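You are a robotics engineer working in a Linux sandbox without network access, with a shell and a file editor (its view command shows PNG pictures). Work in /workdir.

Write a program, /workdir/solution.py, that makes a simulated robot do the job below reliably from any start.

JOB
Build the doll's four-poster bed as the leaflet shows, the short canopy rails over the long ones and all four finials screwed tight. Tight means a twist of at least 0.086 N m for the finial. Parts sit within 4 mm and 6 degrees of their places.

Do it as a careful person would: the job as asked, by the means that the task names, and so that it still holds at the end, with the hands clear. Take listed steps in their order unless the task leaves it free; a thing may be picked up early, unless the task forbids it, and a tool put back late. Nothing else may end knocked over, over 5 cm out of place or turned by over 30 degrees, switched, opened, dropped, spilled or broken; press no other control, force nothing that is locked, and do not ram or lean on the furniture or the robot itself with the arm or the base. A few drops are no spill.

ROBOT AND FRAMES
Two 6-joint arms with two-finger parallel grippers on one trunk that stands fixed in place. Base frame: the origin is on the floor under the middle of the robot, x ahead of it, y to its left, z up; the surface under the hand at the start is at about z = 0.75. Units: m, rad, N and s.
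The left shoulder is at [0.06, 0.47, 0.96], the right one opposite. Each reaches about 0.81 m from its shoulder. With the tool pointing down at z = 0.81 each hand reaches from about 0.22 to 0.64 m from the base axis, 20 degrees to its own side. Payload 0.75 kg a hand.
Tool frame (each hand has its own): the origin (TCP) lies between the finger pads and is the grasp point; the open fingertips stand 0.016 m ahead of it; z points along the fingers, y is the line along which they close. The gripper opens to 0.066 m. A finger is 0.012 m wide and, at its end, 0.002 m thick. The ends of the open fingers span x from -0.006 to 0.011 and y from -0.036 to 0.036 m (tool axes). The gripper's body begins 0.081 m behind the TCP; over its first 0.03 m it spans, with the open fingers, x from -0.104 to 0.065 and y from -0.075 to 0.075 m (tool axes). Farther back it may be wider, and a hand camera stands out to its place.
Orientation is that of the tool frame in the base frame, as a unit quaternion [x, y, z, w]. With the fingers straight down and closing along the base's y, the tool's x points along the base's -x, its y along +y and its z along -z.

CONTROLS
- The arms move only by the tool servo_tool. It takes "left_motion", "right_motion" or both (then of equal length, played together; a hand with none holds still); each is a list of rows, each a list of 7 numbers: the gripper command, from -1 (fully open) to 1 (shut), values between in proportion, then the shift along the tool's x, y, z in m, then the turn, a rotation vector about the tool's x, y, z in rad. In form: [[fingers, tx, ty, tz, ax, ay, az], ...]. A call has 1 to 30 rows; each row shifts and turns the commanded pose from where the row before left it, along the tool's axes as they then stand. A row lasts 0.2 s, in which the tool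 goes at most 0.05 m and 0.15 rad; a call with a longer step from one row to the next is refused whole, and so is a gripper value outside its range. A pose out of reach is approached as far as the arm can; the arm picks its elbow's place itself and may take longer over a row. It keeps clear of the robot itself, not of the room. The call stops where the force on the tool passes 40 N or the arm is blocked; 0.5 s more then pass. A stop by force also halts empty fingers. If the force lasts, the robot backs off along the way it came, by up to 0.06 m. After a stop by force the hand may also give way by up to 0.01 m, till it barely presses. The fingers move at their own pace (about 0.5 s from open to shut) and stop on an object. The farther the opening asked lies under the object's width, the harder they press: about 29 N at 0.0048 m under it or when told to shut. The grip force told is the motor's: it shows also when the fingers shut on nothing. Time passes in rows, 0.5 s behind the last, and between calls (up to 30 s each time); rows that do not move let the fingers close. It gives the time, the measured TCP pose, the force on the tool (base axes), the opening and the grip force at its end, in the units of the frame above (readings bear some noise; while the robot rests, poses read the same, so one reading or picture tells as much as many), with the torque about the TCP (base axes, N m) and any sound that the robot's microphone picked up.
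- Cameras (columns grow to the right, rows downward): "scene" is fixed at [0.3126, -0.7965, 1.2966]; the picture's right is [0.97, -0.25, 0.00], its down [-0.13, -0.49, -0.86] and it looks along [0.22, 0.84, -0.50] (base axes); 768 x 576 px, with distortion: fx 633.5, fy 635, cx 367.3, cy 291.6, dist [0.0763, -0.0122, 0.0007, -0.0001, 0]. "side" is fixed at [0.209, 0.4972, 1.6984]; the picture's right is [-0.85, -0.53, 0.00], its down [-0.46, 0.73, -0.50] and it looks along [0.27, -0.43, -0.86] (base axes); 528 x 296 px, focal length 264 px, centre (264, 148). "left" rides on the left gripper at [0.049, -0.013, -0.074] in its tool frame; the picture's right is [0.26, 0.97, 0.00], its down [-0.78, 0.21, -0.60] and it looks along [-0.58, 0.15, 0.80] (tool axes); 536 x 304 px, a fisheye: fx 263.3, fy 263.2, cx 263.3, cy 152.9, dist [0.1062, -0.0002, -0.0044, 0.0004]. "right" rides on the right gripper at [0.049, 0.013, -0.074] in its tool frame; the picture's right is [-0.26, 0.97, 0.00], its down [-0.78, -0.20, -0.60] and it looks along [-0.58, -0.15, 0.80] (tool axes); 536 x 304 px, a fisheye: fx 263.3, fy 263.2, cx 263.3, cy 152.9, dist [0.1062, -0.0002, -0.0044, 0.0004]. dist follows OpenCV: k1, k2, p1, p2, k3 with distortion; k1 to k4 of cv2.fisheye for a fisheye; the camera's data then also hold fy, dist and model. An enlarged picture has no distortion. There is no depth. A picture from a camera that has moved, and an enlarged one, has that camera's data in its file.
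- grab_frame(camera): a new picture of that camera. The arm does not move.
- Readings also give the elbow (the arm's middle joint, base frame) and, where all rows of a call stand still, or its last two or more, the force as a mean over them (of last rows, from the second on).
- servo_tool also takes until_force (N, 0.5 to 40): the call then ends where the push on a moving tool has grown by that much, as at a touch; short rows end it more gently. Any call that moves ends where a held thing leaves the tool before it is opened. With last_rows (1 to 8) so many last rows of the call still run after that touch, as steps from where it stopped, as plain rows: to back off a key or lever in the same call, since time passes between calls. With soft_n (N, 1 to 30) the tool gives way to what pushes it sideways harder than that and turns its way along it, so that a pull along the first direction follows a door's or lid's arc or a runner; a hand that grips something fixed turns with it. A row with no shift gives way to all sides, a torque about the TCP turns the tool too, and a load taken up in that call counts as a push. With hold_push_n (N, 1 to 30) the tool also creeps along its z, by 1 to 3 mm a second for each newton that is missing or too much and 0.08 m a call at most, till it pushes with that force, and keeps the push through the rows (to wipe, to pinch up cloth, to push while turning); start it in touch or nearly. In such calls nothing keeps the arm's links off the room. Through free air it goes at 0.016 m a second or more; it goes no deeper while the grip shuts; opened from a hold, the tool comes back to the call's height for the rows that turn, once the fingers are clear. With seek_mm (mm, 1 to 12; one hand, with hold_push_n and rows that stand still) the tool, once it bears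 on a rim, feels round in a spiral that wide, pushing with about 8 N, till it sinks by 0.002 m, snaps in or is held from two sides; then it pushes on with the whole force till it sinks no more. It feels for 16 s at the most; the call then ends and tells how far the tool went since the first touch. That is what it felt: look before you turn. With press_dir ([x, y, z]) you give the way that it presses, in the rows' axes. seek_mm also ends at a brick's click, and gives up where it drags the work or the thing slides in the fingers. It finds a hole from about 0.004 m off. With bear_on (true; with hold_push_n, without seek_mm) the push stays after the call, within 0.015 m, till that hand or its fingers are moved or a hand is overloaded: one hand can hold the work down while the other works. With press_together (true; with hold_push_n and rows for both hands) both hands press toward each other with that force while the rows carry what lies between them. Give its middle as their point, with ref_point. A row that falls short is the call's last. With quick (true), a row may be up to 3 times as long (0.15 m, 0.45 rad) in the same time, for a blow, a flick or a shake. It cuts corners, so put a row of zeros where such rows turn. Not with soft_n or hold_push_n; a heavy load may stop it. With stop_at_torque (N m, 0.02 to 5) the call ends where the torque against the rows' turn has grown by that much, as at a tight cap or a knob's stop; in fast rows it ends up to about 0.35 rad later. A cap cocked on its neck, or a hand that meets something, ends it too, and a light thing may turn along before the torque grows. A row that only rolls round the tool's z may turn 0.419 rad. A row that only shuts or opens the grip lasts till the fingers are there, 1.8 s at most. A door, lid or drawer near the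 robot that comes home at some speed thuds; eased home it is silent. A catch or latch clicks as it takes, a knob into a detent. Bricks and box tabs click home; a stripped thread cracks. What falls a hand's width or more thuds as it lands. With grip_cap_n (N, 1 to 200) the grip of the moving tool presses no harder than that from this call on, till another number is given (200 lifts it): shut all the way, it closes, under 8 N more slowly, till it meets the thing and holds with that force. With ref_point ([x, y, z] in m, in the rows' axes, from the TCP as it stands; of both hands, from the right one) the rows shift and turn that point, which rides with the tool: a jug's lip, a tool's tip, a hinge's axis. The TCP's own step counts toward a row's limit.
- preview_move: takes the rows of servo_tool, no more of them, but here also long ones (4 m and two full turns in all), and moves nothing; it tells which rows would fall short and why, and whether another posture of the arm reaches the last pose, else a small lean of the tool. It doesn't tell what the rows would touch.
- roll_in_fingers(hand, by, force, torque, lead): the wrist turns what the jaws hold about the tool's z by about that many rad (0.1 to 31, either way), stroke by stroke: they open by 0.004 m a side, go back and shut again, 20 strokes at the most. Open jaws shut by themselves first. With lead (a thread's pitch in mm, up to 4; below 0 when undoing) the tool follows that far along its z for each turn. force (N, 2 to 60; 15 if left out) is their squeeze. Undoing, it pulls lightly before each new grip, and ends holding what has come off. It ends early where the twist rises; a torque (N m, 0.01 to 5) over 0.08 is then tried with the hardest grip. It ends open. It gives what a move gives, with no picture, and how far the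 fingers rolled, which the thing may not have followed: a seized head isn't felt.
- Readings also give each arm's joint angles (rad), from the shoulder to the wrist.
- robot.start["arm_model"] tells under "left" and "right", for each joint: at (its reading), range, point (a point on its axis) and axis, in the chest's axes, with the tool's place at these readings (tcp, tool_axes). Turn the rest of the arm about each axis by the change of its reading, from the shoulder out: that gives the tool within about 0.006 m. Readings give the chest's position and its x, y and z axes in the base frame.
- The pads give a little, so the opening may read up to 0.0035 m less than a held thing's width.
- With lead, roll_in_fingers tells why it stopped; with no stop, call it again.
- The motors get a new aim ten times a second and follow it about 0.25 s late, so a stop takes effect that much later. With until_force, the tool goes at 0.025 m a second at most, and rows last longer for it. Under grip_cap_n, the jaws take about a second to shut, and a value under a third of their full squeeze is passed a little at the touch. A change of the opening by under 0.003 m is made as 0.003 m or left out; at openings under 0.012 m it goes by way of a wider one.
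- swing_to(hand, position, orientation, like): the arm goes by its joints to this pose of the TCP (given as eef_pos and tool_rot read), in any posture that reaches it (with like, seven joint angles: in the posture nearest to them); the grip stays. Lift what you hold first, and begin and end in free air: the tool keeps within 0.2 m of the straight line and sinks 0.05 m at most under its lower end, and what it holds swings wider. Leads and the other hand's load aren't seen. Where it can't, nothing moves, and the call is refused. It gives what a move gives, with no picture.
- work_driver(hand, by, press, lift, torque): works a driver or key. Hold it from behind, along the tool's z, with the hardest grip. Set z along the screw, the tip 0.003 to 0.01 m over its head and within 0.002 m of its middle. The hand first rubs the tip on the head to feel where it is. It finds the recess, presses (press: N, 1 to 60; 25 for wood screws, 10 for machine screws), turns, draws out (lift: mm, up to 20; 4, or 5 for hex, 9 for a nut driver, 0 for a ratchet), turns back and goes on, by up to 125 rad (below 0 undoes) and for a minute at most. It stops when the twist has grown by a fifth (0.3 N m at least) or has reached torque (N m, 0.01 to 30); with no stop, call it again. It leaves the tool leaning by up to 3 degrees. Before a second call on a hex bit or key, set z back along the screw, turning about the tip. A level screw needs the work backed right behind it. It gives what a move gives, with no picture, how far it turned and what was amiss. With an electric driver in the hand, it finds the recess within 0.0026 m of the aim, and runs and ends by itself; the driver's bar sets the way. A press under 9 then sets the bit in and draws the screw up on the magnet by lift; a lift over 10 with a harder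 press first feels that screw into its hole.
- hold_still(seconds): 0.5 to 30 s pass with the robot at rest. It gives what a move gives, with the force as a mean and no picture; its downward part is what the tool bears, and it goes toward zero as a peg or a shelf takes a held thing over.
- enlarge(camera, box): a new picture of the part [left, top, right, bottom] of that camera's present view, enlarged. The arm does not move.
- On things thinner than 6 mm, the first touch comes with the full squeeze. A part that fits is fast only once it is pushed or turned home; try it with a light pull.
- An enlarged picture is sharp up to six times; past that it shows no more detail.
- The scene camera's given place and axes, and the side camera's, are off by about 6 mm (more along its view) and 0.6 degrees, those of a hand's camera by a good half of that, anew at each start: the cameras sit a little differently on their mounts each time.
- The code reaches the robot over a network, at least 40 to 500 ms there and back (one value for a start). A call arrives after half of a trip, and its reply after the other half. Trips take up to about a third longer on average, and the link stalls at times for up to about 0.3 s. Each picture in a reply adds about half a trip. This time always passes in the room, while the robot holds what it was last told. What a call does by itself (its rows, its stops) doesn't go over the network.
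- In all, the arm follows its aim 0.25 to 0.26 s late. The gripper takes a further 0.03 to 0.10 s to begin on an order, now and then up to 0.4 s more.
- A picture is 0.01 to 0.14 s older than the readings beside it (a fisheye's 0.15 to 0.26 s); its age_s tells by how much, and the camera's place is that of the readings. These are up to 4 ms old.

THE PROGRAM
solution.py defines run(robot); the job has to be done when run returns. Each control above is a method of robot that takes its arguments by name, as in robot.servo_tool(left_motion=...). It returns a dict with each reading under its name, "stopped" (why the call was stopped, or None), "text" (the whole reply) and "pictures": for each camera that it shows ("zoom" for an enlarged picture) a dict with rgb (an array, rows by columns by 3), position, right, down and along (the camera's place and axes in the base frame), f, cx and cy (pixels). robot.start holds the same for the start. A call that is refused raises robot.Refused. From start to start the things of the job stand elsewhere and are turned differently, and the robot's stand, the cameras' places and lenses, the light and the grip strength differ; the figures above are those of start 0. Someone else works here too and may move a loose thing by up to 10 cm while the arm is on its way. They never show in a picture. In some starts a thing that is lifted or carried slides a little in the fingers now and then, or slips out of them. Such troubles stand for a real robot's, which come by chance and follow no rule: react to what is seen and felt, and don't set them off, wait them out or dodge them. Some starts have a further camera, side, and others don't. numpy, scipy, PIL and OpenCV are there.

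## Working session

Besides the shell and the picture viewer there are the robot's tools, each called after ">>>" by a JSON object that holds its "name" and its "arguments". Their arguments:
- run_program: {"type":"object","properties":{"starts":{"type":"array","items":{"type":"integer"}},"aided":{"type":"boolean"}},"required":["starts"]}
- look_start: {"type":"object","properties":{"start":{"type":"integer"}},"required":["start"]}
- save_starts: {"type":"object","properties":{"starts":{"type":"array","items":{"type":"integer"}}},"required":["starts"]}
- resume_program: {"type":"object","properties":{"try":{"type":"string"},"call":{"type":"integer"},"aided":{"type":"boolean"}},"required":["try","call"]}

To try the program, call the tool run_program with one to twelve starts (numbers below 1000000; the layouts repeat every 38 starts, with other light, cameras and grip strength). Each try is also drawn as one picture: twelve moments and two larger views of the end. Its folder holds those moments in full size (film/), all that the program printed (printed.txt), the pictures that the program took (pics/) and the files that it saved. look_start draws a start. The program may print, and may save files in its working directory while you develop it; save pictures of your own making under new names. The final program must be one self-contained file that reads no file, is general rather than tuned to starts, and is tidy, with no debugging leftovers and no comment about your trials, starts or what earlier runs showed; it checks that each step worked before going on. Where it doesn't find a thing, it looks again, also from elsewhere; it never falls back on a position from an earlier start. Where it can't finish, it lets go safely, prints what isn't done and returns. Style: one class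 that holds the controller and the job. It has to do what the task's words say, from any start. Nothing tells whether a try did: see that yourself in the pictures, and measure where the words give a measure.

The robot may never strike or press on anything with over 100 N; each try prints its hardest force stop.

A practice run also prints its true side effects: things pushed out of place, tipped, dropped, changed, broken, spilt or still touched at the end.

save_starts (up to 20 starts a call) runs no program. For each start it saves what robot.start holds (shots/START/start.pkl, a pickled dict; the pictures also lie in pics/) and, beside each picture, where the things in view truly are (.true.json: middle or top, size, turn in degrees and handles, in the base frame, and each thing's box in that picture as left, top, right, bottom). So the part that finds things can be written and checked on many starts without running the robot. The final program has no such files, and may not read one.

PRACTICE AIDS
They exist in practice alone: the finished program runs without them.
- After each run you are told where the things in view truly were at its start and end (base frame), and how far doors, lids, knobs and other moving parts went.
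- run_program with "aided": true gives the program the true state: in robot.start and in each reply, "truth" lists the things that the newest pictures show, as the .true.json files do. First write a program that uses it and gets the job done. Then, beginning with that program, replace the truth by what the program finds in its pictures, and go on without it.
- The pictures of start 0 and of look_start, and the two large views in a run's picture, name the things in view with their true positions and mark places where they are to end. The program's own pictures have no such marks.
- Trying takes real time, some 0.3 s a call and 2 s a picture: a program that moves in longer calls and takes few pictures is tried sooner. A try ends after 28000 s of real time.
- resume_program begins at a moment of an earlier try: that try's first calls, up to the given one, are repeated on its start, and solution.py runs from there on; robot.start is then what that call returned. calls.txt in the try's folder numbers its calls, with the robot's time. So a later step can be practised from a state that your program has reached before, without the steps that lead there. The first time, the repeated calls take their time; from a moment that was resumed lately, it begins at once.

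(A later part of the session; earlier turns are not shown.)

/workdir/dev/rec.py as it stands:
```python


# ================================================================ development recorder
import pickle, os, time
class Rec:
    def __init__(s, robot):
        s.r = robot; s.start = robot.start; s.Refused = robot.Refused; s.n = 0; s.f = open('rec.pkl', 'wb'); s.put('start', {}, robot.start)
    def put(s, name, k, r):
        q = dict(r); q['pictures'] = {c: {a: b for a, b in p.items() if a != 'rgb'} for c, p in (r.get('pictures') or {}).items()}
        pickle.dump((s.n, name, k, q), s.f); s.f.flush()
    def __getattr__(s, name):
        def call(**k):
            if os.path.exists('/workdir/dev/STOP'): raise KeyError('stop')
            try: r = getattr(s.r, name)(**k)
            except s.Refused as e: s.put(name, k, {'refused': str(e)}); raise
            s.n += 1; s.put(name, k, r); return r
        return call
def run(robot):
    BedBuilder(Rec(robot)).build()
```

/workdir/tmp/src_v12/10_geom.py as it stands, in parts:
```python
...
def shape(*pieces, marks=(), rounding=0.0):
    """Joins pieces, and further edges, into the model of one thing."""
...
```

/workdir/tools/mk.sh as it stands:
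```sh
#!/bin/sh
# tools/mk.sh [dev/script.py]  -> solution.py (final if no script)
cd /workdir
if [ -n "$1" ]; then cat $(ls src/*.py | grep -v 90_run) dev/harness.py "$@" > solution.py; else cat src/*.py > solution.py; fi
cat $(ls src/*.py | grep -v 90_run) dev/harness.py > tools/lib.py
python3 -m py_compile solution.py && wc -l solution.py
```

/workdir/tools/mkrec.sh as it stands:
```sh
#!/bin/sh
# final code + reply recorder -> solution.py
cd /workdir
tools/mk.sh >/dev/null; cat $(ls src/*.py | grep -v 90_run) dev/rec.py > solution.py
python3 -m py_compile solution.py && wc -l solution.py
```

>>> {"name": "run_program", "arguments": {"starts": [200,201,202,203,204,205,206,207,208,209,210,211]}}

```text
start 200: the program ran to its end; ended at 3650 s after 1587 calls; force stops 1, the hardest at 40 N; side effects: none; picture: runs/042_start200/film.png
truly, at the start (base frame, m): doll bed frame middle [0.534, -0.035, 0.78], turned -82.0 degrees; bed slat middle [0.323, 0.26, 0.771], turned -91.0 degrees; bed slat middle [0.381, 0.259, 0.771], turned -91.0 degrees; bed slat middle [0.439, 0.259, 0.771], turned -91.0 degrees; bed slat middle [0.497, 0.258, 0.771], turned -91.0 degrees; doll bed headboard middle [0.45, -0.31, 0.811], turned -90.0 degrees; doll bed footboard middle [0.45, -0.4, 0.793], turned -90.0 degrees; bedpost middle [0.585, -0.271, 0.853], turned -90.0 degrees; bedpost middle [0.585, -0.327, 0.853], turned -90.0 degrees; bedpost middle [0.585, -0.383, 0.853], turned -90.0 degrees; bedpost middle [0.585, -0.439, 0.853], turned -90.0 degrees; long canopy rail middle [0.315, -0.045, 0.77], turned -93.0 degrees; short canopy rail middle [0.553, 0.258, 0.77], turned -91.0 degrees; long canopy rail middle [0.367, -0.048, 0.77], turned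 -93.0 degrees; short canopy rail middle [0.607, 0.257, 0.77], turned -91.0 degrees; finial middle [0.319, -0.223, 0.76], turned 114.0 degrees
truly, at the end (base frame, m): doll bed frame middle [0.565, -0.027, 0.78], turned -88.0 degrees; bed slat middle [0.565, -0.056, 0.805], turned 2.0 degrees; bed slat middle [0.564, 0.002, 0.805], turned -178.0 degrees; bed slat middle [0.561, 0.06, 0.805], turned -178.0 degrees; bed slat middle [0.568, -0.113, 0.805], turned -178.0 degrees; doll bed headboard middle [0.56, 0.108, 0.845], turned 92.0 degrees; doll bed footboard middle [0.569, -0.161, 0.827], turned -88.0 degrees; bedpost middle [0.65, -0.158, 0.887], turned -1.0 degrees; bedpost middle [0.49, -0.164, 0.887], turned -90.0 degrees; bedpost middle [0.639, 0.111, 0.887], turned 0.0 degrees; bedpost middle [0.48, 0.105, 0.887], turned -1.0 degrees; long canopy rail middle [0.645, -0.024, 0.962], turned -88.0 degrees; short canopy rail middle [0.57, -0.161, 0.97], turned -178.0 degrees; long canopy rail middle [0.485, -0.029, 0.962], turned -88.0 degrees; short canopy rail middle [0.559, 0.109, 0.97], turned 2.0 degrees; finial middle [0.49, -0.164, 0.987], turned -28.0 degrees
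Setback while trying to fit a post: the post does not go into its place
Setback while trying to fit a post: the right arm fell short: stopped in row 9 (right hand): the force on the tool passed its limit at 40 N (the readings are from after the stop); the commanded pose is now the measured one
Setback while trying to tighten a finial: the finial has moved out of reach

start 201: the program ran to its end; ended at 2252 s after 1146 calls; force stops 0; side effects: none; picture: runs/042_start201/film.png
truly, at the start (base frame, m): doll bed frame middle [0.522, -0.056, 0.78], turned -95.0 degrees; bed slat middle [0.321, 0.245, 0.771], turned -90.0 degrees; bed slat middle [0.379, 0.245, 0.771], turned -90.0 degrees; bed slat middle [0.437, 0.245, 0.771], turned -90.0 degrees; bed slat middle [0.495, 0.245, 0.771], turned -90.0 degrees; doll bed headboard middle [0.444, -0.308, 0.811], turned -90.0 degrees; doll bed footboard middle [0.444, -0.398, 0.793], turned -90.0 degrees; bedpost middle [0.579, -0.268, 0.853], turned -90.0 degrees; bedpost middle [0.579, -0.324, 0.853], turned -90.0 degrees; bedpost middle [0.579, -0.38, 0.853], turned -90.0 degrees; bedpost middle [0.58, -0.436, 0.853], turned -90.0 degrees; long canopy rail middle [0.308, -0.052, 0.77], turned -89.0 degrees; short canopy rail middle [0.551, 0.245, 0.77], turned -90.0 degrees; long canopy rail middle [0.36, -0.052, 0.77], turned -89.0 degrees; short canopy rail middle [0.605, 0.245, 0.77], turned -90.0 degrees; finial middle [0.352, -0.249, 0.768], turned -73.0 degrees
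truly, at the end (base frame, m): doll bed frame middle [0.526, -0.056, 0.78], turned -95.0 degrees; bed slat middle [0.534, 0.031, 0.805], turned 175.0 degrees; bed slat middle [0.528, -0.027, 0.805], turned 175.0 degrees; bed slat middle [0.523, -0.084, 0.805], turned 175.0 degrees; bed slat middle [0.518, -0.142, 0.805], turned 175.0 degrees; doll bed headboard middle [0.538, 0.078, 0.845], turned 85.0 degrees; doll bed footboard middle [0.513, -0.19, 0.827], turned -95.0 degrees; bedpost middle [0.593, -0.197, 0.887], turned -7.0 degrees; bedpost middle [0.434, -0.183, 0.887], turned -98.0 degrees; bedpost middle [0.458, 0.086, 0.888], turned -98.0 degrees; bedpost middle [0.617, 0.071, 0.887], turned -97.0 degrees; long canopy rail middle [0.604, -0.062, 0.962], turned -95.0 degrees; short canopy rail middle [0.513, -0.19, 0.97], turned 174.0 degrees; long canopy rail middle [0.447, -0.048, 0.962], turned -95.0 degrees; short canopy rail middle [0.537, 0.079, 0.97], turned -5.0 degrees; finial middle [0.434, -0.183, 0.987], turned -54.0 degrees

start 202: the program ran to its end; ended at 2205 s after 1102 calls; force stops 0; side effects: none; picture: runs/042_start202/film.png
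truly, at the start (base frame, m): doll bed frame middle [0.501, -0.052, 0.78], turned -88.0 degrees; bed slat middle [0.326, 0.234, 0.771], turned -91.0 degrees; bed slat middle [0.384, 0.233, 0.771], turned -91.0 degrees; bed slat middle [0.442, 0.232, 0.771], turned -91.0 degrees; bed slat middle [0.5, 0.232, 0.771], turned -91.0 degrees; doll bed headboard middle [0.438, -0.296, 0.811], turned -90.0 degrees; doll bed footboard middle [0.438, -0.386, 0.793], turned -90.0 degrees; bedpost middle [0.573, -0.257, 0.853], turned -90.0 degrees; bedpost middle [0.573, -0.313, 0.853], turned -90.0 degrees; bedpost middle [0.573, -0.369, 0.853], turned -90.0 degrees; bedpost middle [0.573, -0.425, 0.853], turned -90.0 degrees; long canopy rail middle [0.317, -0.05, 0.77], turned -90.0 degrees; short canopy rail middle [0.556, 0.231, 0.77], turned -91.0 degrees; long canopy rail middle [0.369, -0.05, 0.77], turned -90.0 degrees; short canopy rail middle [0.61, 0.23, 0.77], turned -91.0 degrees; finial middle [0.323, -0.257, 0.771], turned -90.0 degrees
truly, at the end (base frame, m): doll bed frame middle [0.499, -0.054, 0.78], turned -89.0 degrees; bed slat middle [0.499, -0.025, 0.805], turned -179.0 degrees; bed slat middle [0.498, 0.033, 0.805], turned 1.0 degrees; bed slat middle [0.501, -0.141, 0.805], turned -179.0 degrees; bed slat middle [0.5, -0.082, 0.805], turned -179.0 degrees; doll bed headboard middle [0.497, 0.081, 0.845], turned 91.0 degrees; doll bed footboard middle [0.502, -0.189, 0.827], turned -89.0 degrees; bedpost middle [0.582, -0.187, 0.887], turned -92.0 degrees; bedpost middle [0.422, -0.19, 0.887], turned -2.0 degrees; bedpost middle [0.417, 0.08, 0.887], turned 179.0 degrees; bedpost middle [0.577, 0.083, 0.887], turned -91.0 degrees; long canopy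 rail middle [0.58, -0.052, 0.962], turned -89.0 degrees; short canopy rail middle [0.502, -0.189, 0.97], turned -179.0 degrees; long canopy rail middle [0.42, -0.056, 0.962], turned -89.0 degrees; short canopy rail middle [0.496, 0.082, 0.97], turned 1.0 degrees; finial middle [0.582, -0.187, 0.987], turned 44.0 degrees

start 203: the program ran to its end; ended at 2443 s after 1173 calls; force stops 0; side effects: none; picture: runs/042_start203/film.png
truly, at the start (base frame, m): doll bed frame middle [0.531, 0.072, 0.78], turned -83.0 degrees; bed slat middle [0.322, 0.365, 0.771], turned -87.0 degrees; bed slat middle [0.38, 0.368, 0.771], turned -87.0 degrees; bed slat middle [0.438, 0.371, 0.771], turned -87.0 degrees; bed slat middle [0.496, 0.374, 0.771], turned -87.0 degrees; doll bed headboard middle [0.45, -0.21, 0.811], turned -90.0 degrees; doll bed footboard middle [0.45, -0.3, 0.793], turned -90.0 degrees; bedpost middle [0.585, -0.171, 0.853], turned -90.0 degrees; bedpost middle [0.585, -0.227, 0.853], turned -90.0 degrees; bedpost middle [0.585, -0.283, 0.853], turned -90.0 degrees; bedpost middle [0.585, -0.339, 0.853], turned -90.0 degrees; long canopy rail middle [0.312, 0.047, 0.77], turned -84.0 degrees; short canopy rail middle [0.552, 0.377, 0.77], turned -87.0 degrees; long canopy rail middle [0.364, 0.052, 0.77], turned -84.0 degrees; short canopy rail middle [0.606, 0.38, 0.77], turned -87.0 degrees; finial middle [0.366, -0.168, 0.768], turned 12.0 degrees
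truly, at the end (base frame, m): doll bed frame middle [0.53, 0.07, 0.78], turned -85.0 degrees; bed slat middle [0.533, 0.041, 0.805], turned -175.0 degrees; bed slat middle [0.522, 0.157, 0.805], turned 5.0 degrees; bed slat middle [0.528, 0.099, 0.805], turned 5.0 degrees; bed slat middle [0.539, -0.016, 0.805], turned -175.0 degrees; doll bed headboard middle [0.517, 0.205, 0.845], turned 95.0 degrees; doll bed footboard middle [0.543, -0.064, 0.827], turned -85.0 degrees; bedpost middle [0.622, -0.057, 0.887], turned -88.0 degrees; bedpost middle [0.597, 0.212, 0.887], turned 93.0 degrees; bedpost middle [0.463, -0.072, 0.887], turned 3.0 degrees; bedpost middle [0.438, 0.197, 0.887], turned -88.0 degrees; long canopy rail middle [0.45, 0.063, 0.962], turned -85.0 degrees; short canopy rail middle [0.518, 0.205, 0.97], turned 5.0 degrees; long canopy rail middle [0.61, 0.078, 0.962], turned -85.0 degrees; short canopy rail middle [0.542, -0.064, 0.97], turned -175.0 degrees; finial middle [0.622, -0.057, 0.987], turned -94.0 degrees

start 204: the program ran to its end; ended at 2535 s after 1303 calls; force stops 0; side effects: none; picture: runs/042_start204/film.png
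truly, at the start (base frame, m): doll bed frame middle [0.524, 0.095, 0.78], turned -90.0 degrees; bed slat middle [0.317, 0.415, 0.771], turned -93.0 degrees; bed slat middle [0.375, 0.412, 0.771], turned -93.0 degrees; bed slat middle [0.433, 0.41, 0.771], turned -93.0 degrees; bed slat middle [0.491, 0.407, 0.771], turned -93.0 degrees; doll bed headboard middle [0.45, -0.16, 0.811], turned -90.0 degrees; doll bed footboard middle [0.45, -0.25, 0.793], turned -90.0 degrees; bedpost middle [0.585, -0.121, 0.853], turned -90.0 degrees; bedpost middle [0.585, -0.177, 0.853], turned -90.0 degrees; bedpost middle [0.585, -0.233, 0.853], turned -90.0 degrees; bedpost middle [0.585, -0.289, 0.853], turned -90.0 degrees; long canopy rail middle [0.317, 0.1, 0.77], turned -90.0 degrees; short canopy rail middle [0.547, 0.404, 0.77], turned -93.0 degrees; long canopy rail middle [0.369, 0.1, 0.77], turned -90.0 degrees; short canopy rail middle [0.601, 0.402, 0.77], turned -93.0 degrees; finial middle [0.27, -0.097, 0.76], turned -53.0 degrees
truly, at the end (base frame, m): doll bed frame middle [0.517, 0.091, 0.78], turned -95.0 degrees; bed slat middle [0.51, 0.004, 0.805], turned 175.0 degrees; bed slat middle [0.525, 0.177, 0.805], turned -5.0 degrees; bed slat middle [0.52, 0.12, 0.805], turned -5.0 degrees; bed slat middle [0.515, 0.062, 0.805], turned -5.0 degrees; doll bed headboard middle [0.528, 0.226, 0.845], turned 85.0 degrees; doll bed footboard middle [0.506, -0.043, 0.827], turned -95.0 degrees; bedpost middle [0.585, -0.05, 0.887], turned -8.0 degrees; bedpost middle [0.608, 0.219, 0.887], turned 82.0 degrees; bedpost middle [0.426, -0.036, 0.887], turned -98.0 degrees; bedpost middle [0.449, 0.232, 0.887], turned -9.0 degrees; long canopy rail middle [0.437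, 0.098, 0.962], turned -95.0 degrees; short canopy rail middle [0.528, 0.226, 0.97], turned -5.0 degrees; long canopy rail middle [0.597, 0.084, 0.962], turned -95.0 degrees; short canopy rail middle [0.506, -0.044, 0.97], turned 175.0 degrees; finial middle [0.608, 0.219, 0.987], turned -128.0 degrees
Setback while trying to fit a post: the post has slid in the fingers
Setback while trying to fit a long rail: the left arm fell short: stopped in row 7 (left hand): the held thing left the tool; the commanded pose is now the measured one

start 205: the program ran to its end; ended at 2787 s after 1406 calls; force stops 0; side effects: none; picture: runs/042_start205/film.png
truly, at the start (base frame, m): doll bed frame middle [0.517, -0.043, 0.78], turned -93.0 degrees; bed slat middle [0.323, 0.296, 0.771], turned -100.0 degrees; bed slat middle [0.38, 0.286, 0.771], turned -100.0 degrees; bed slat middle [0.438, 0.275, 0.771], turned -100.0 degrees; bed slat middle [0.495, 0.265, 0.771], turned -100.0 degrees; doll bed headboard middle [0.45, -0.31, 0.811], turned -90.0 degrees; doll bed footboard middle [0.45, -0.4, 0.793], turned -90.0 degrees; bedpost middle [0.585, -0.271, 0.853], turned -90.0 degrees; bedpost middle [0.585, -0.327, 0.853], turned -90.0 degrees; bedpost middle [0.585, -0.383, 0.853], turned -90.0 degrees; bedpost middle [0.585, -0.439, 0.853], turned -90.0 degrees; long canopy rail middle [0.32, -0.06, 0.77], turned -86.0 degrees; short canopy rail middle [0.55, 0.256, 0.77], turned -100.0 degrees; long canopy rail middle [0.372, -0.057, 0.77], turned -86.0 degrees; short canopy rail middle [0.603, 0.246, 0.77], turned -100.0 degrees; finial middle [0.333, -0.257, 0.768], turned -39.0 degrees
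truly, at the end (base frame, m): doll bed frame middle [0.521, -0.037, 0.78], turned -95.0 degrees; bed slat middle [0.528, 0.05, 0.805], turned 176.0 degrees; bed slat middle [0.524, -0.008, 0.805], turned -5.0 degrees; bed slat middle [0.519, -0.065, 0.805], turned -5.0 degrees; bed slat middle [0.514, -0.123, 0.805], turned 175.0 degrees; doll bed headboard middle [0.532, 0.098, 0.845], turned 85.0 degrees; doll bed footboard middle [0.511, -0.171, 0.827], turned -95.0 degrees; bedpost middle [0.59, -0.178, 0.887], turned -7.0 degrees; bedpost middle [0.431, -0.165, 0.887], turned -97.0 degrees; bedpost middle [0.452, 0.104, 0.887], turned -97.0 degrees; bedpost middle [0.611, 0.091, 0.887], turned -7.0 degrees; long canopy rail middle [0.6, -0.043, 0.962], turned -95.0 degrees; short canopy rail middle [0.531, 0.098, 0.97], turned -5.0 degrees; long canopy rail middle [0.441, -0.03, 0.962], turned 85.0 degrees; short canopy rail middle [0.511, -0.171, 0.97], turned 176.0 degrees; finial middle [0.452, 0.104, 0.987], turned 171.0 degrees
Setback while trying to fit a long rail: the right arm fell short: stopped in row 6 (right hand): the held thing left the tool; the commanded pose is now the measured one
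Setback while trying to fit a long rail: no grip brings the long rail to its place
Setback while trying to fit a long rail: no grip brings the long rail to its place
Setback while trying to fit a short rail: the left arm fell short: stopped in row 6 (left hand): the held thing left the tool; the commanded pose is now the measured one

start 206: the program ran to its end; ended at 2497 s after 1288 calls; force stops 0; side effects: none; picture: runs/042_start206/film.png
truly, at the start (base frame, m): doll bed frame middle [0.52, -0.091, 0.78], turned -91.0 degrees; bed slat middle [0.329, 0.196, 0.771], turned -91.0 degrees; bed slat middle [0.387, 0.194, 0.771], turned -91.0 degrees; bed slat middle [0.445, 0.193, 0.771], turned -91.0 degrees; bed slat middle [0.503, 0.192, 0.771], turned -91.0 degrees; doll bed headboard middle [0.45, -0.36, 0.811], turned -90.0 degrees; doll bed footboard middle [0.45, -0.45, 0.793], turned -90.0 degrees; bedpost middle [0.585, -0.321, 0.853], turned -90.0 degrees; bedpost middle [0.585, -0.377, 0.853], turned -90.0 degrees; bedpost middle [0.585, -0.433, 0.853], turned -90.0 degrees; bedpost middle [0.585, -0.489, 0.853], turned -90.0 degrees; long canopy rail middle [0.307, -0.103, 0.77], turned -88.0 degrees; short canopy rail middle [0.559, 0.191, 0.77], turned -91.0 degrees; long canopy rail middle [0.359, -0.1, 0.77], turned -88.0 degrees; short canopy rail middle [0.613, 0.19, 0.77], turned -91.0 degrees; finial middle [0.411, -0.274, 0.76], turned -102.0 degrees
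truly, at the end (base frame, m): doll bed frame middle [0.517, -0.094, 0.78], turned -91.0 degrees; bed slat middle [0.519, -0.007, 0.805], turned 179.0 degrees; bed slat middle [0.518, -0.123, 0.805], turned -1.0 degrees; bed slat middle [0.517, -0.181, 0.805], turned 179.0 degrees; bed slat middle [0.518, -0.065, 0.805], turned 179.0 degrees; doll bed headboard middle [0.519, 0.041, 0.845], turned 89.0 degrees; doll bed footboard middle [0.516, -0.229, 0.827], turned -91.0 degrees; bedpost middle [0.596, -0.23, 0.888], turned -94.0 degrees; bedpost middle [0.436, -0.228, 0.887], turned -93.0 degrees; bedpost middle [0.439, 0.041, 0.888], turned 176.0 degrees; bedpost middle [0.599, 0.04, 0.887], turned -94.0 degrees; long canopy rail middle [0.438, -0.094, 0.962], turned -91.0 degrees; short canopy rail middle [0.519, 0.041, 0.97], turned 0.0 degrees; long canopy rail middle [0.597, -0.095, 0.962], turned -91.0 degrees; short canopy rail middle [0.516, -0.229, 0.97], turned 179.0 degrees; finial middle [0.599, 0.04, 0.987], turned -115.0 degrees

start 207: the program ran to its end; ended at 3296 s after 1319 calls; force stops 0; side effects: none; picture: runs/042_start207/film.png
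truly, at the start (base frame, m): doll bed frame middle [0.574, -0.003, 0.78], turned -88.0 degrees; bed slat middle [0.38, 0.29, 0.771], turned -91.0 degrees; bed slat middle [0.438, 0.289, 0.771], turned -91.0 degrees; bed slat middle [0.496, 0.288, 0.771], turned -91.0 degrees; bed slat middle [0.554, 0.287, 0.771], turned -91.0 degrees; doll bed headboard middle [0.5, -0.26, 0.811], turned -90.0 degrees; doll bed footboard middle [0.5, -0.35, 0.793], turned -90.0 degrees; bedpost middle [0.635, -0.221, 0.853], turned -90.0 degrees; bedpost middle [0.635, -0.277, 0.853], turned -90.0 degrees; bedpost middle [0.635, -0.333, 0.853], turned -90.0 degrees; bedpost middle [0.635, -0.389, 0.853], turned -90.0 degrees; long canopy rail middle [0.354, 0.003, 0.77], turned -90.0 degrees; short canopy rail middle [0.61, 0.286, 0.77], turned -91.0 degrees; long canopy rail middle [0.406, 0.003, 0.77], turned -90.0 degrees; short canopy rail middle [0.663, 0.285, 0.77], turned -91.0 degrees; finial middle [0.397, -0.236, 0.768], turned -45.0 degrees
truly, at the end (base frame, m): doll bed frame middle [0.572, -0.005, 0.78], turned -91.0 degrees; bed slat middle [0.572, 0.023, 0.805], turned 179.0 degrees; bed slat middle [0.573, 0.082, 0.805], turned 179.0 degrees; bed slat middle [0.571, -0.092, 0.805], turned 179.0 degrees; bed slat middle [0.572, -0.034, 0.805], turned 179.0 degrees; doll bed headboard middle [0.573, 0.13, 0.845], turned 89.0 degrees; doll bed footboard middle [0.57, -0.14, 0.827], turned -91.0 degrees; bedpost middle [0.65, -0.141, 0.887], turned -93.0 degrees; bedpost middle [0.653, 0.129, 0.887], turned 176.0 degrees; bedpost middle [0.49, -0.139, 0.887], turned -94.0 degrees; bedpost middle [0.493, 0.13, 0.887], turned -92.0 degrees; long canopy rail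 middle [0.492, -0.004, 0.962], turned -91.0 degrees; short canopy rail middle [0.573, 0.13, 0.97], turned -1.0 degrees; long canopy rail middle [0.652, -0.006, 0.962], turned -90.0 degrees; short canopy rail middle [0.57, -0.14, 0.97], turned 179.0 degrees; finial middle [0.653, 0.129, 0.987], turned 149.0 degrees

start 208: the program ran to its end; ended at 2480 s after 1244 calls; force stops 0; side effects: none; picture: runs/042_start208/film.png
truly, at the start (base frame, m): doll bed frame middle [0.52, -0.053, 0.78], turned -84.0 degrees; bed slat middle [0.321, 0.245, 0.771], turned -90.0 degrees; bed slat middle [0.379, 0.245, 0.771], turned -90.0 degrees; bed slat middle [0.437, 0.245, 0.771], turned -90.0 degrees; bed slat middle [0.495, 0.245, 0.771], turned -90.0 degrees; doll bed headboard middle [0.45, -0.31, 0.811], turned -90.0 degrees; doll bed footboard middle [0.45, -0.4, 0.793], turned -90.0 degrees; bedpost middle [0.585, -0.271, 0.853], turned -90.0 degrees; bedpost middle [0.585, -0.327, 0.853], turned -90.0 degrees; bedpost middle [0.585, -0.383, 0.853], turned -90.0 degrees; bedpost middle [0.585, -0.439, 0.853], turned -90.0 degrees; long canopy rail middle [0.311, -0.043, 0.77], turned -88.0 degrees; short canopy rail middle [0.551, 0.245, 0.77], turned -90.0 degrees; long canopy rail middle [0.363, -0.041, 0.77], turned -88.0 degrees; short canopy rail middle [0.605, 0.245, 0.77], turned -90.0 degrees; finial middle [0.307, -0.282, 0.768], turned -97.0 degrees
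truly, at the end (base frame, m): doll bed frame middle [0.521, -0.059, 0.78], turned -86.0 degrees; bed slat middle [0.52, -0.029, 0.805], turned -176.0 degrees; bed slat middle [0.516, 0.028, 0.805], turned -176.0 degrees; bed slat middle [0.528, -0.145, 0.805], turned -176.0 degrees; bed slat middle [0.524, -0.087, 0.805], turned -176.0 degrees; doll bed headboard middle [0.512, 0.076, 0.845], turned 94.0 degrees; doll bed footboard middle [0.531, -0.193, 0.827], turned -86.0 degrees; bedpost middle [0.611, -0.188, 0.887], turned -88.0 degrees; bedpost middle [0.451, -0.199, 0.887], turned 1.0 degrees; bedpost middle [0.432, 0.07, 0.888], turned -176.0 degrees; bedpost middle [0.591, 0.082, 0.888], turned -87.0 degrees; long canopy rail middle [0.442, -0.065, 0.962], turned -86.0 degrees; short canopy rail middle [0.512, 0.076, 0.97], turned 4.0 degrees; long canopy rail middle [0.601, -0.053, 0.962], turned -86.0 degrees; short canopy rail middle [0.531, -0.193, 0.97], turned -176.0 degrees; finial middle [0.611, -0.188, 0.987], turned -132.0 degrees

start 209: the program ran to its end; ended at 2805 s after 1268 calls; force stops 0; side effects: none; picture: runs/042_start209/film.png
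truly, at the start (base frame, m): doll bed frame middle [0.514, -0.012, 0.78], turned -90.0 degrees; bed slat middle [0.331, 0.26, 0.771], turned -89.0 degrees; bed slat middle [0.389, 0.261, 0.771], turned -89.0 degrees; bed slat middle [0.447, 0.262, 0.771], turned -89.0 degrees; bed slat middle [0.505, 0.263, 0.771], turned -89.0 degrees; doll bed headboard middle [0.45, -0.31, 0.811], turned -90.0 degrees; doll bed footboard middle [0.45, -0.4, 0.793], turned -90.0 degrees; bedpost middle [0.585, -0.271, 0.853], turned -90.0 degrees; bedpost middle [0.585, -0.327, 0.853], turned -90.0 degrees; bedpost middle [0.585, -0.383, 0.853], turned -90.0 degrees; bedpost middle [0.585, -0.439, 0.853], turned -90.0 degrees; long canopy rail middle [0.311, -0.046, 0.77], turned -93.0 degrees; short canopy rail middle [0.561, 0.264, 0.77], turned -89.0 degrees; long canopy rail middle [0.363, -0.048, 0.77], turned -93.0 degrees; short canopy rail middle [0.615, 0.265, 0.77], turned -89.0 degrees; finial middle [0.323, -0.217, 0.76], turned 105.0 degrees
truly, at the end (base frame, m): doll bed frame middle [0.513, -0.014, 0.78], turned -94.0 degrees; bed slat middle [0.515, 0.014, 0.805], turned 176.0 degrees; bed slat middle [0.512, -0.043, 0.805], turned 176.0 degrees; bed slat middle [0.519, 0.073, 0.805], turned -4.0 degrees; bed slat middle [0.508, -0.101, 0.805], turned 176.0 degrees; doll bed headboard middle [0.522, 0.12, 0.845], turned 86.0 degrees; doll bed footboard middle [0.504, -0.149, 0.827], turned -94.0 degrees; bedpost middle [0.602, 0.115, 0.887], turned 84.0 degrees; bedpost middle [0.442, 0.126, 0.887], turned -6.0 degrees; bedpost middle [0.424, -0.144, 0.887], turned -6.0 degrees; bedpost middle [0.584, -0.154, 0.887], turned -97.0 degrees; long canopy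 rail middle [0.434, -0.008, 0.962], turned -94.0 degrees; short canopy rail middle [0.504, -0.149, 0.97], turned 176.0 degrees; long canopy rail middle [0.592, -0.019, 0.962], turned -94.0 degrees; short canopy rail middle [0.523, 0.12, 0.97], turned -4.0 degrees; finial middle [0.584, -0.154, 0.987], turned 28.0 degrees

start 210: the program ran to its end; ended at 2773 s after 1288 calls; force stops 0; side effects: none; picture: runs/042_start210/film.png
truly, at the start (base frame, m): doll bed frame middle [0.525, -0.052, 0.78], turned -95.0 degrees; bed slat middle [0.323, 0.264, 0.771], turned -93.0 degrees; bed slat middle [0.381, 0.261, 0.771], turned -93.0 degrees; bed slat middle [0.439, 0.258, 0.771], turned -93.0 degrees; bed slat middle [0.497, 0.255, 0.771], turned -93.0 degrees; doll bed headboard middle [0.45, -0.31, 0.811], turned -90.0 degrees; doll bed footboard middle [0.45, -0.4, 0.793], turned -90.0 degrees; bedpost middle [0.585, -0.271, 0.853], turned -90.0 degrees; bedpost middle [0.585, -0.327, 0.853], turned -90.0 degrees; bedpost middle [0.585, -0.383, 0.853], turned -90.0 degrees; bedpost middle [0.585, -0.439, 0.853], turned -90.0 degrees; long canopy rail middle [0.321, -0.038, 0.77], turned -94.0 degrees; short canopy rail middle [0.553, 0.252, 0.77], turned -93.0 degrees; long canopy rail middle [0.373, -0.042, 0.77], turned -94.0 degrees; short canopy rail middle [0.607, 0.248, 0.77], turned -93.0 degrees; finial middle [0.345, -0.258, 0.768], turned -54.0 degrees
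truly, at the end (base frame, m): doll bed frame middle [0.528, -0.051, 0.78], turned -94.0 degrees; bed slat middle [0.527, -0.079, 0.805], turned -4.0 degrees; bed slat middle [0.535, 0.036, 0.805], turned 176.0 degrees; bed slat middle [0.531, -0.022, 0.805], turned -4.0 degrees; bed slat middle [0.523, -0.137, 0.805], turned 176.0 degrees; doll bed headboard middle [0.538, 0.084, 0.845], turned 86.0 degrees; doll bed footboard middle [0.519, -0.185, 0.827], turned -94.0 degrees; bedpost middle [0.458, 0.09, 0.887], turned -7.0 degrees; bedpost middle [0.439, -0.18, 0.887], turned -96.0 degrees; bedpost middle [0.599, -0.191, 0.887], turned -97.0 degrees; bedpost middle [0.617, 0.079, 0.887], turned -7.0 degrees; long canopy rail middle [0.448, -0.044, 0.962], turned -94.0 degrees; short canopy rail middle [0.519, -0.185, 0.97], turned 176.0 degrees; long canopy rail middle [0.608, -0.057, 0.962], turned -94.0 degrees; short canopy rail middle [0.537, 0.085, 0.97], turned -4.0 degrees; finial middle [0.599, -0.191, 0.987], turned 116.0 degrees

start 211: the program ran to its end; ended at 2874 s after 1425 calls; force stops 0; side effects: none; picture: runs/042_start211/film.png
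truly, at the start (base frame, m): doll bed frame middle [0.547, 0.0, 0.78], turned -91.0 degrees; bed slat middle [0.381, 0.29, 0.771], turned -90.0 degrees; bed slat middle [0.439, 0.29, 0.771], turned -90.0 degrees; bed slat middle [0.497, 0.29, 0.771], turned -90.0 degrees; bed slat middle [0.555, 0.29, 0.771], turned -90.0 degrees; doll bed headboard middle [0.506, -0.261, 0.811], turned -90.0 degrees; doll bed footboard middle [0.506, -0.351, 0.793], turned -90.0 degrees; bedpost middle [0.641, -0.222, 0.853], turned -90.0 degrees; bedpost middle [0.641, -0.278, 0.853], turned -90.0 degrees; bedpost middle [0.641, -0.334, 0.853], turned -90.0 degrees; bedpost middle [0.641, -0.39, 0.853], turned -90.0 degrees; long canopy rail middle [0.358, -0.002, 0.77], turned -88.0 degrees; short canopy rail middle [0.611, 0.29, 0.77], turned -90.0 degrees; long canopy rail middle [0.41, 0.0, 0.77], turned -88.0 degrees; short canopy rail middle [0.665, 0.29, 0.77], turned -90.0 degrees; finial middle [0.455, -0.16, 0.76], turned 97.0 degrees
truly, at the end (base frame, m): doll bed frame middle [0.541, -0.006, 0.78], turned -94.0 degrees; bed slat middle [0.543, 0.023, 0.805], turned 176.0 degrees; bed slat middle [0.548, 0.081, 0.805], turned -4.0 degrees; bed slat middle [0.538, -0.034, 0.805], turned -4.0 degrees; bed slat middle [0.535, -0.092, 0.805], turned 176.0 degrees; doll bed headboard middle [0.551, 0.129, 0.845], turned 86.0 degrees; doll bed footboard middle [0.531, -0.14, 0.827], turned -94.0 degrees; bedpost middle [0.451, -0.134, 0.887], turned -98.0 degrees; bedpost middle [0.61, -0.146, 0.887], turned -97.0 degrees; bedpost middle [0.471, 0.135, 0.887], turned -97.0 degrees; bedpost middle [0.631, 0.123, 0.887], turned 174.0 degrees; long canopy rail middle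 [0.621, -0.011, 0.962], turned -94.0 degrees; short canopy rail middle [0.55, 0.13, 0.97], turned -4.0 degrees; long canopy rail middle [0.461, -0.001, 0.962], turned -94.0 degrees; short canopy rail middle [0.531, -0.141, 0.97], turned 176.0 degrees; finial middle [0.451, -0.134, 0.987], turned 13.0 degrees
Setback while trying to fit a post: the post has slid in the fingers
```

View /workdir/runs/042_start200/film.png

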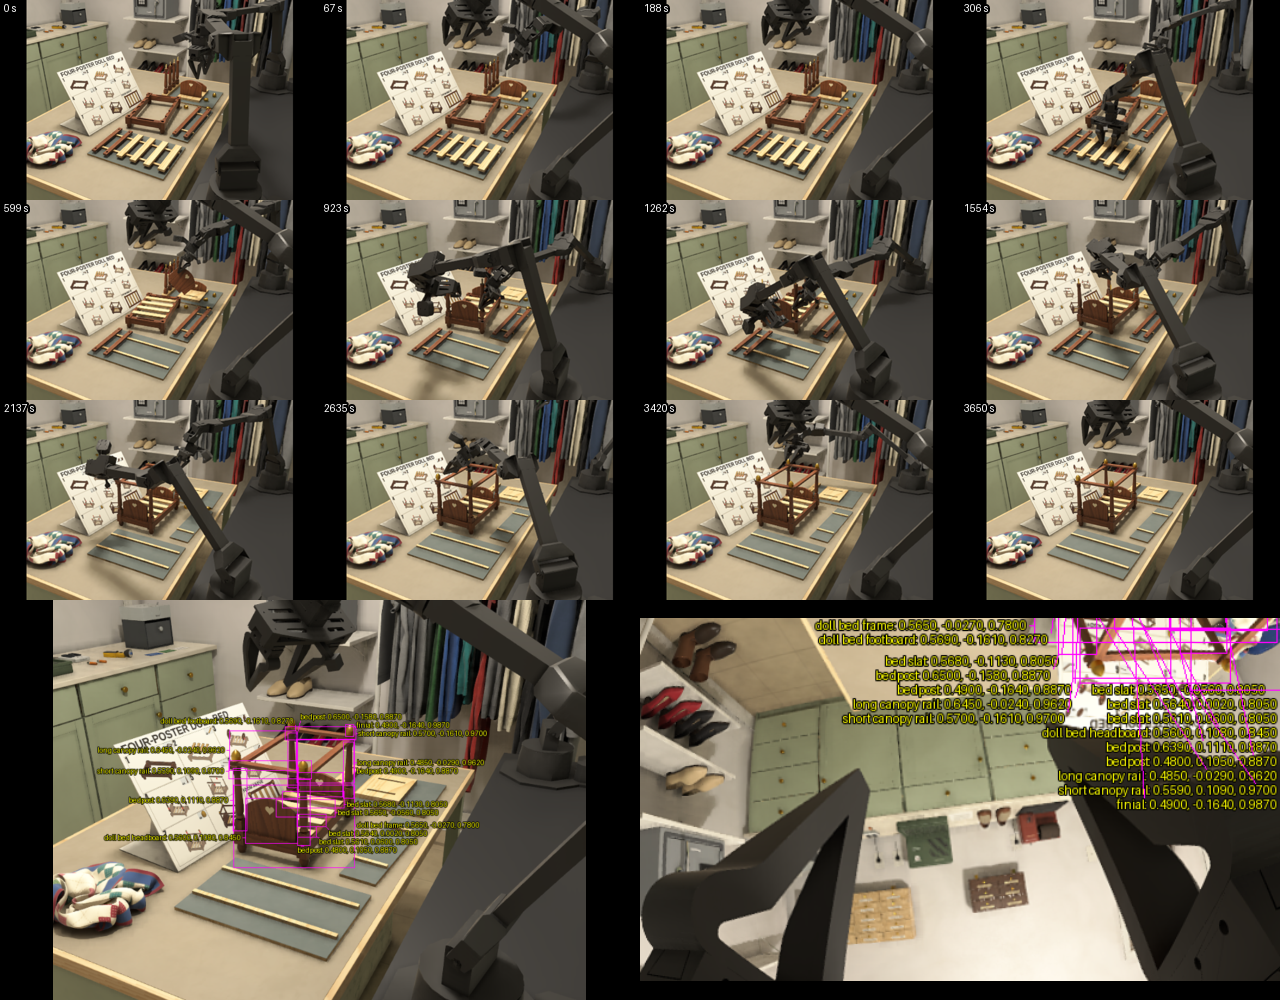

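```bash
cd /workdir; for s in 201 202 203 206 207 208 209 210; do rm -rf runs/042_start$s/pics; done; ls runs/042_start200; grep -n -i "force\|stop" runs/042_start200/calls.txt | head; head -5 runs/042_start200/calls.txt | cut -c1-300; cat tools/pm.py; ls runs/042_start200/pics | head -5; ls runs/042_start200/pics | wc -l
```

```text
calls.txt
film
film.png
pics
printed.txt
solution.py
1 3.5 s servo_tool
2 6.7 s servo_tool
3 10.0 s servo_tool
4 10.5 s enlarge
5 19.7 s servo_tool
# pm.py run.start t0 t1 cols width : montage of the program's pictures between two robot times
import sys,glob,re,os,cv2
sys.path.insert(0,'/workdir/tools'); from mont import mont
r,s=sys.argv[1].split('.'); d='/workdir/runs/%03d_start%s'%(int(r),s)
fs=sorted(glob.glob(d+'/pics/*zoom.png'),key=lambda f:int(re.findall(r'(\d+)_zoom',f)[0]))
calls=[l.split() for l in open(d+'/calls.txt') if 'enlarge' in l]; ims=[]
for f,c in zip(fs,calls):
    if float(sys.argv[2])<=float(c[1])<=float(sys.argv[3]):
        im=cv2.imread(f); cv2.putText(im,'#%s %ss'%(c[0],c[1]),(5,28),0,1,(0,255,255),2); ims.append(im)
print(len(ims)); mont(ims[::int(sys.argv[6]) if len(sys.argv)>6 else 1],'/workdir/tmp/a.png',int(sys.argv[4]),int(sys.argv[5]))
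000_left.json
000_left.png
000_right.json
000_right.png
000_scene.json
1284
```

```bash
cd /workdir && python tools/pm.py 42.200 860 1620 8 200 9
```

```text
185
```

View /workdir/tmp/a.png

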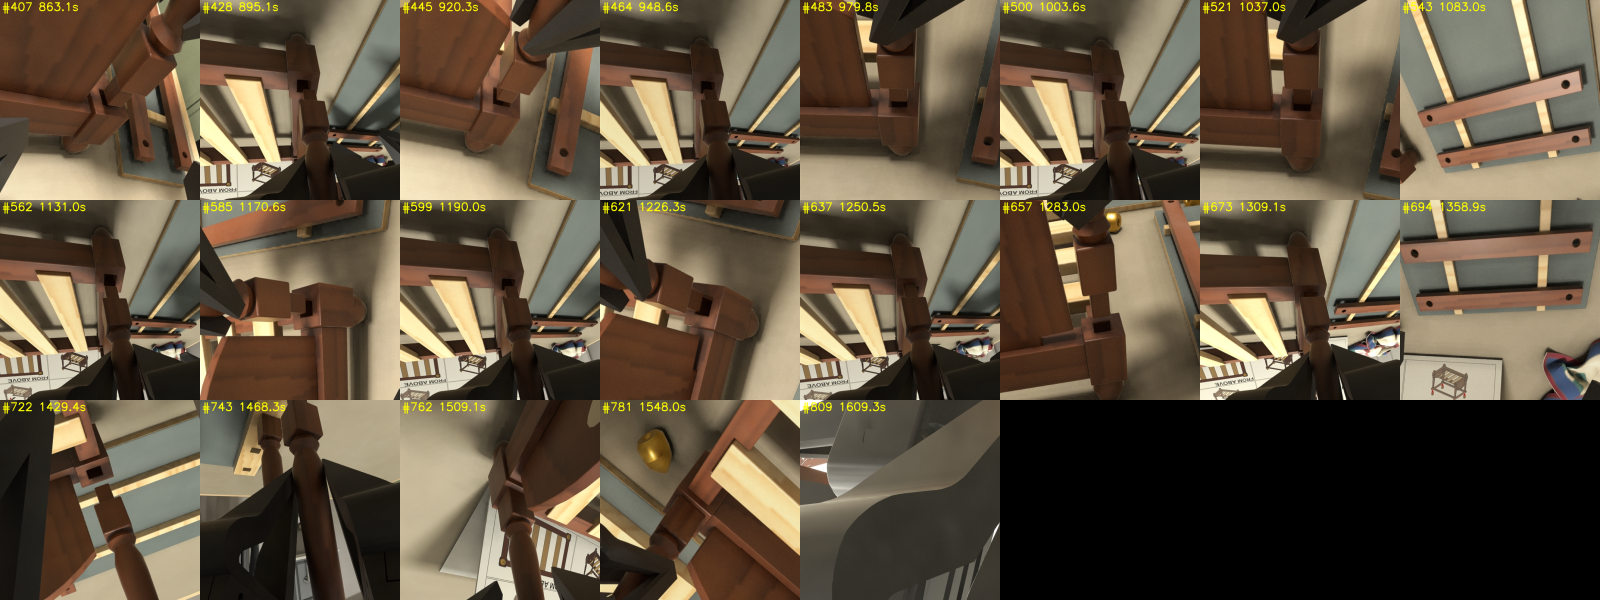

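```bash
cd /workdir && ls runs/042_start200/film; python - <<'EOF'
import cv2,glob,numpy as np
fs=sorted(glob.glob('/workdir/runs/042_start200/film/*'))
ims=[cv2.imread(f) for f in fs[5:7]]
print(ims[0].shape)
h,w=ims[0].shape[:2]
out=[cv2.resize(i[int(.15*h):int(.8*h),int(.2*w):int(.8*w)],None,fx=1.7,fy=1.7,interpolation=cv2.INTER_CUBIC) for i in ims]
cv2.imwrite('/workdir/tmp/b.png',np.hstack(out))
EOF
python tools/pm.py 42.200 855 905 6 260 1
```

```text
00_0s.png
01_67s.png
02_188s.png
03_306s.png
04_599s.png
05_923s.png
06_1262s.png
07_1554s.png
08_2137s.png
09_2635s.png
10_3420s.png
11_3650s.png
(400, 640, 3)
16
```

View /workdir/tmp/b.png

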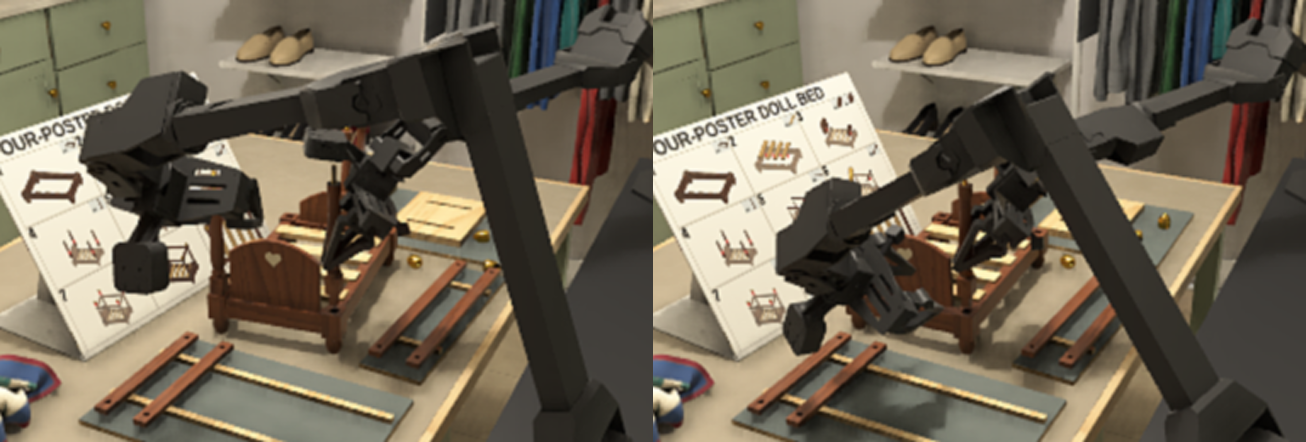

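View /workdir/tmp/a.png

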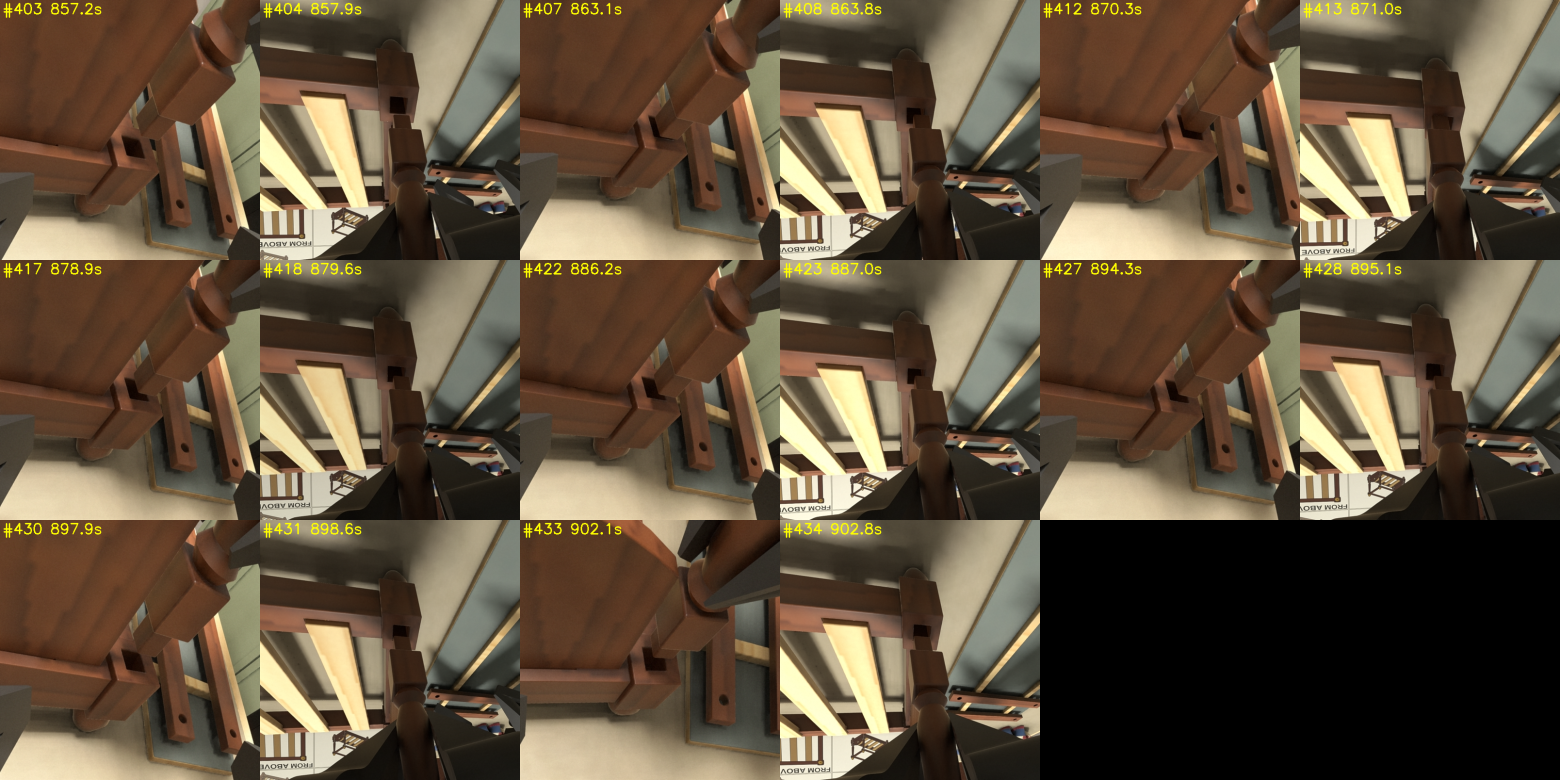

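```bash
cd /workdir && tools/mkrec.sh
```

```text
2181 solution.py
```

>>> {"name": "run_program", "arguments": {"starts": [200,205], "aided": true}}

```text
start 200: the program ran to its end; ended at 3355 s after 1444 calls; force stops 0; side effects: none; picture: runs/043_start200/film.png
truly, at the start (base frame, m): doll bed frame middle [0.534, -0.035, 0.78], turned -82.0 degrees; bed slat middle [0.323, 0.26, 0.771], turned -91.0 degrees; bed slat middle [0.381, 0.259, 0.771], turned -91.0 degrees; bed slat middle [0.439, 0.259, 0.771], turned -91.0 degrees; bed slat middle [0.497, 0.258, 0.771], turned -91.0 degrees; doll bed headboard middle [0.45, -0.31, 0.811], turned -90.0 degrees; doll bed footboard middle [0.45, -0.4, 0.793], turned -90.0 degrees; bedpost middle [0.585, -0.271, 0.853], turned -90.0 degrees; bedpost middle [0.585, -0.327, 0.853], turned -90.0 degrees; bedpost middle [0.585, -0.383, 0.853], turned -90.0 degrees; bedpost middle [0.585, -0.439, 0.853], turned -90.0 degrees; long canopy rail middle [0.315, -0.045, 0.77], turned -93.0 degrees; short canopy rail middle [0.553, 0.258, 0.77], turned -91.0 degrees; long canopy rail middle [0.367, -0.048, 0.77], turned -93.0 degrees; short canopy rail middle [0.607, 0.257, 0.77], turned -91.0 degrees; finial middle [0.319, -0.223, 0.76], turned 114.0 degrees
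truly, at the end (base frame, m): doll bed frame middle [0.563, -0.033, 0.78], turned -95.0 degrees; bed slat middle [0.571, 0.054, 0.805], turned 175.0 degrees; bed slat middle [0.565, -0.004, 0.805], turned 175.0 degrees; bed slat middle [0.56, -0.061, 0.805], turned 175.0 degrees; bed slat middle [0.555, -0.119, 0.805], turned 175.0 degrees; doll bed headboard middle [0.575, 0.102, 0.845], turned 85.0 degrees; doll bed footboard middle [0.55, -0.167, 0.827], turned -95.0 degrees; bedpost middle [0.63, -0.174, 0.887], turned -9.0 degrees; bedpost middle [0.471, -0.16, 0.887], turned -97.0 degrees; bedpost middle [0.495, 0.109, 0.887], turned 174.0 degrees; bedpost middle [0.654, 0.094, 0.887], turned -95.0 degrees; long canopy rail middle [0.483, -0.025, 0.962], turned -95.0 degrees; short canopy rail middle [0.55, -0.167, 0.97], turned 174.0 degrees; long canopy rail middle [0.641, -0.039, 0.962], turned -95.0 degrees; short canopy rail middle [0.575, 0.102, 0.97], turned -5.0 degrees; finial middle [0.471, -0.16, 0.987], turned -36.0 degrees
Setback while trying to fit a post: the post has slid in the fingers

start 205: the program ran to its end; ended at 2604 s after 1281 calls; force stops 0; side effects: none; picture: runs/043_start205/film.png
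truly, at the start (base frame, m): doll bed frame middle [0.517, -0.043, 0.78], turned -93.0 degrees; bed slat middle [0.323, 0.296, 0.771], turned -100.0 degrees; bed slat middle [0.38, 0.286, 0.771], turned -100.0 degrees; bed slat middle [0.438, 0.275, 0.771], turned -100.0 degrees; bed slat middle [0.495, 0.265, 0.771], turned -100.0 degrees; doll bed headboard middle [0.45, -0.31, 0.811], turned -90.0 degrees; doll bed footboard middle [0.45, -0.4, 0.793], turned -90.0 degrees; bedpost middle [0.585, -0.271, 0.853], turned -90.0 degrees; bedpost middle [0.585, -0.327, 0.853], turned -90.0 degrees; bedpost middle [0.585, -0.383, 0.853], turned -90.0 degrees; bedpost middle [0.585, -0.439, 0.853], turned -90.0 degrees; long canopy rail middle [0.32, -0.06, 0.77], turned -86.0 degrees; short canopy rail middle [0.55, 0.256, 0.77], turned -100.0 degrees; long canopy rail middle [0.372, -0.057, 0.77], turned -86.0 degrees; short canopy rail middle [0.603, 0.246, 0.77], turned -100.0 degrees; finial middle [0.333, -0.257, 0.768], turned -39.0 degrees
truly, at the end (base frame, m): doll bed frame middle [0.517, -0.043, 0.78], turned -94.0 degrees; bed slat middle [0.524, 0.043, 0.805], turned 176.0 degrees; bed slat middle [0.52, -0.015, 0.805], turned 176.0 degrees; bed slat middle [0.516, -0.072, 0.805], turned 176.0 degrees; bed slat middle [0.512, -0.13, 0.805], turned 176.0 degrees; doll bed headboard middle [0.527, 0.091, 0.845], turned 86.0 degrees; doll bed footboard middle [0.508, -0.178, 0.827], turned -94.0 degrees; bedpost middle [0.588, -0.184, 0.888], turned -7.0 degrees; bedpost middle [0.428, -0.172, 0.887], turned -96.0 degrees; bedpost middle [0.607, 0.085, 0.888], turned -8.0 degrees; bedpost middle [0.447, 0.097, 0.887], turned -97.0 degrees; long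 canopy rail middle [0.597, -0.05, 0.962], turned -94.0 degrees; short canopy rail middle [0.527, 0.091, 0.97], turned -4.0 degrees; long canopy rail middle [0.437, -0.038, 0.962], turned -94.0 degrees; short canopy rail middle [0.508, -0.178, 0.97], turned 176.0 degrees; finial middle [0.607, 0.085, 0.987], turned -159.0 degrees
Setback while trying to fit a short rail: the left arm fell short: stopped in row 6 (left hand): the held thing left the tool; the commanded pose is now the measured one
Setback while trying to fit a finial: the finial has slid in the fingers
```

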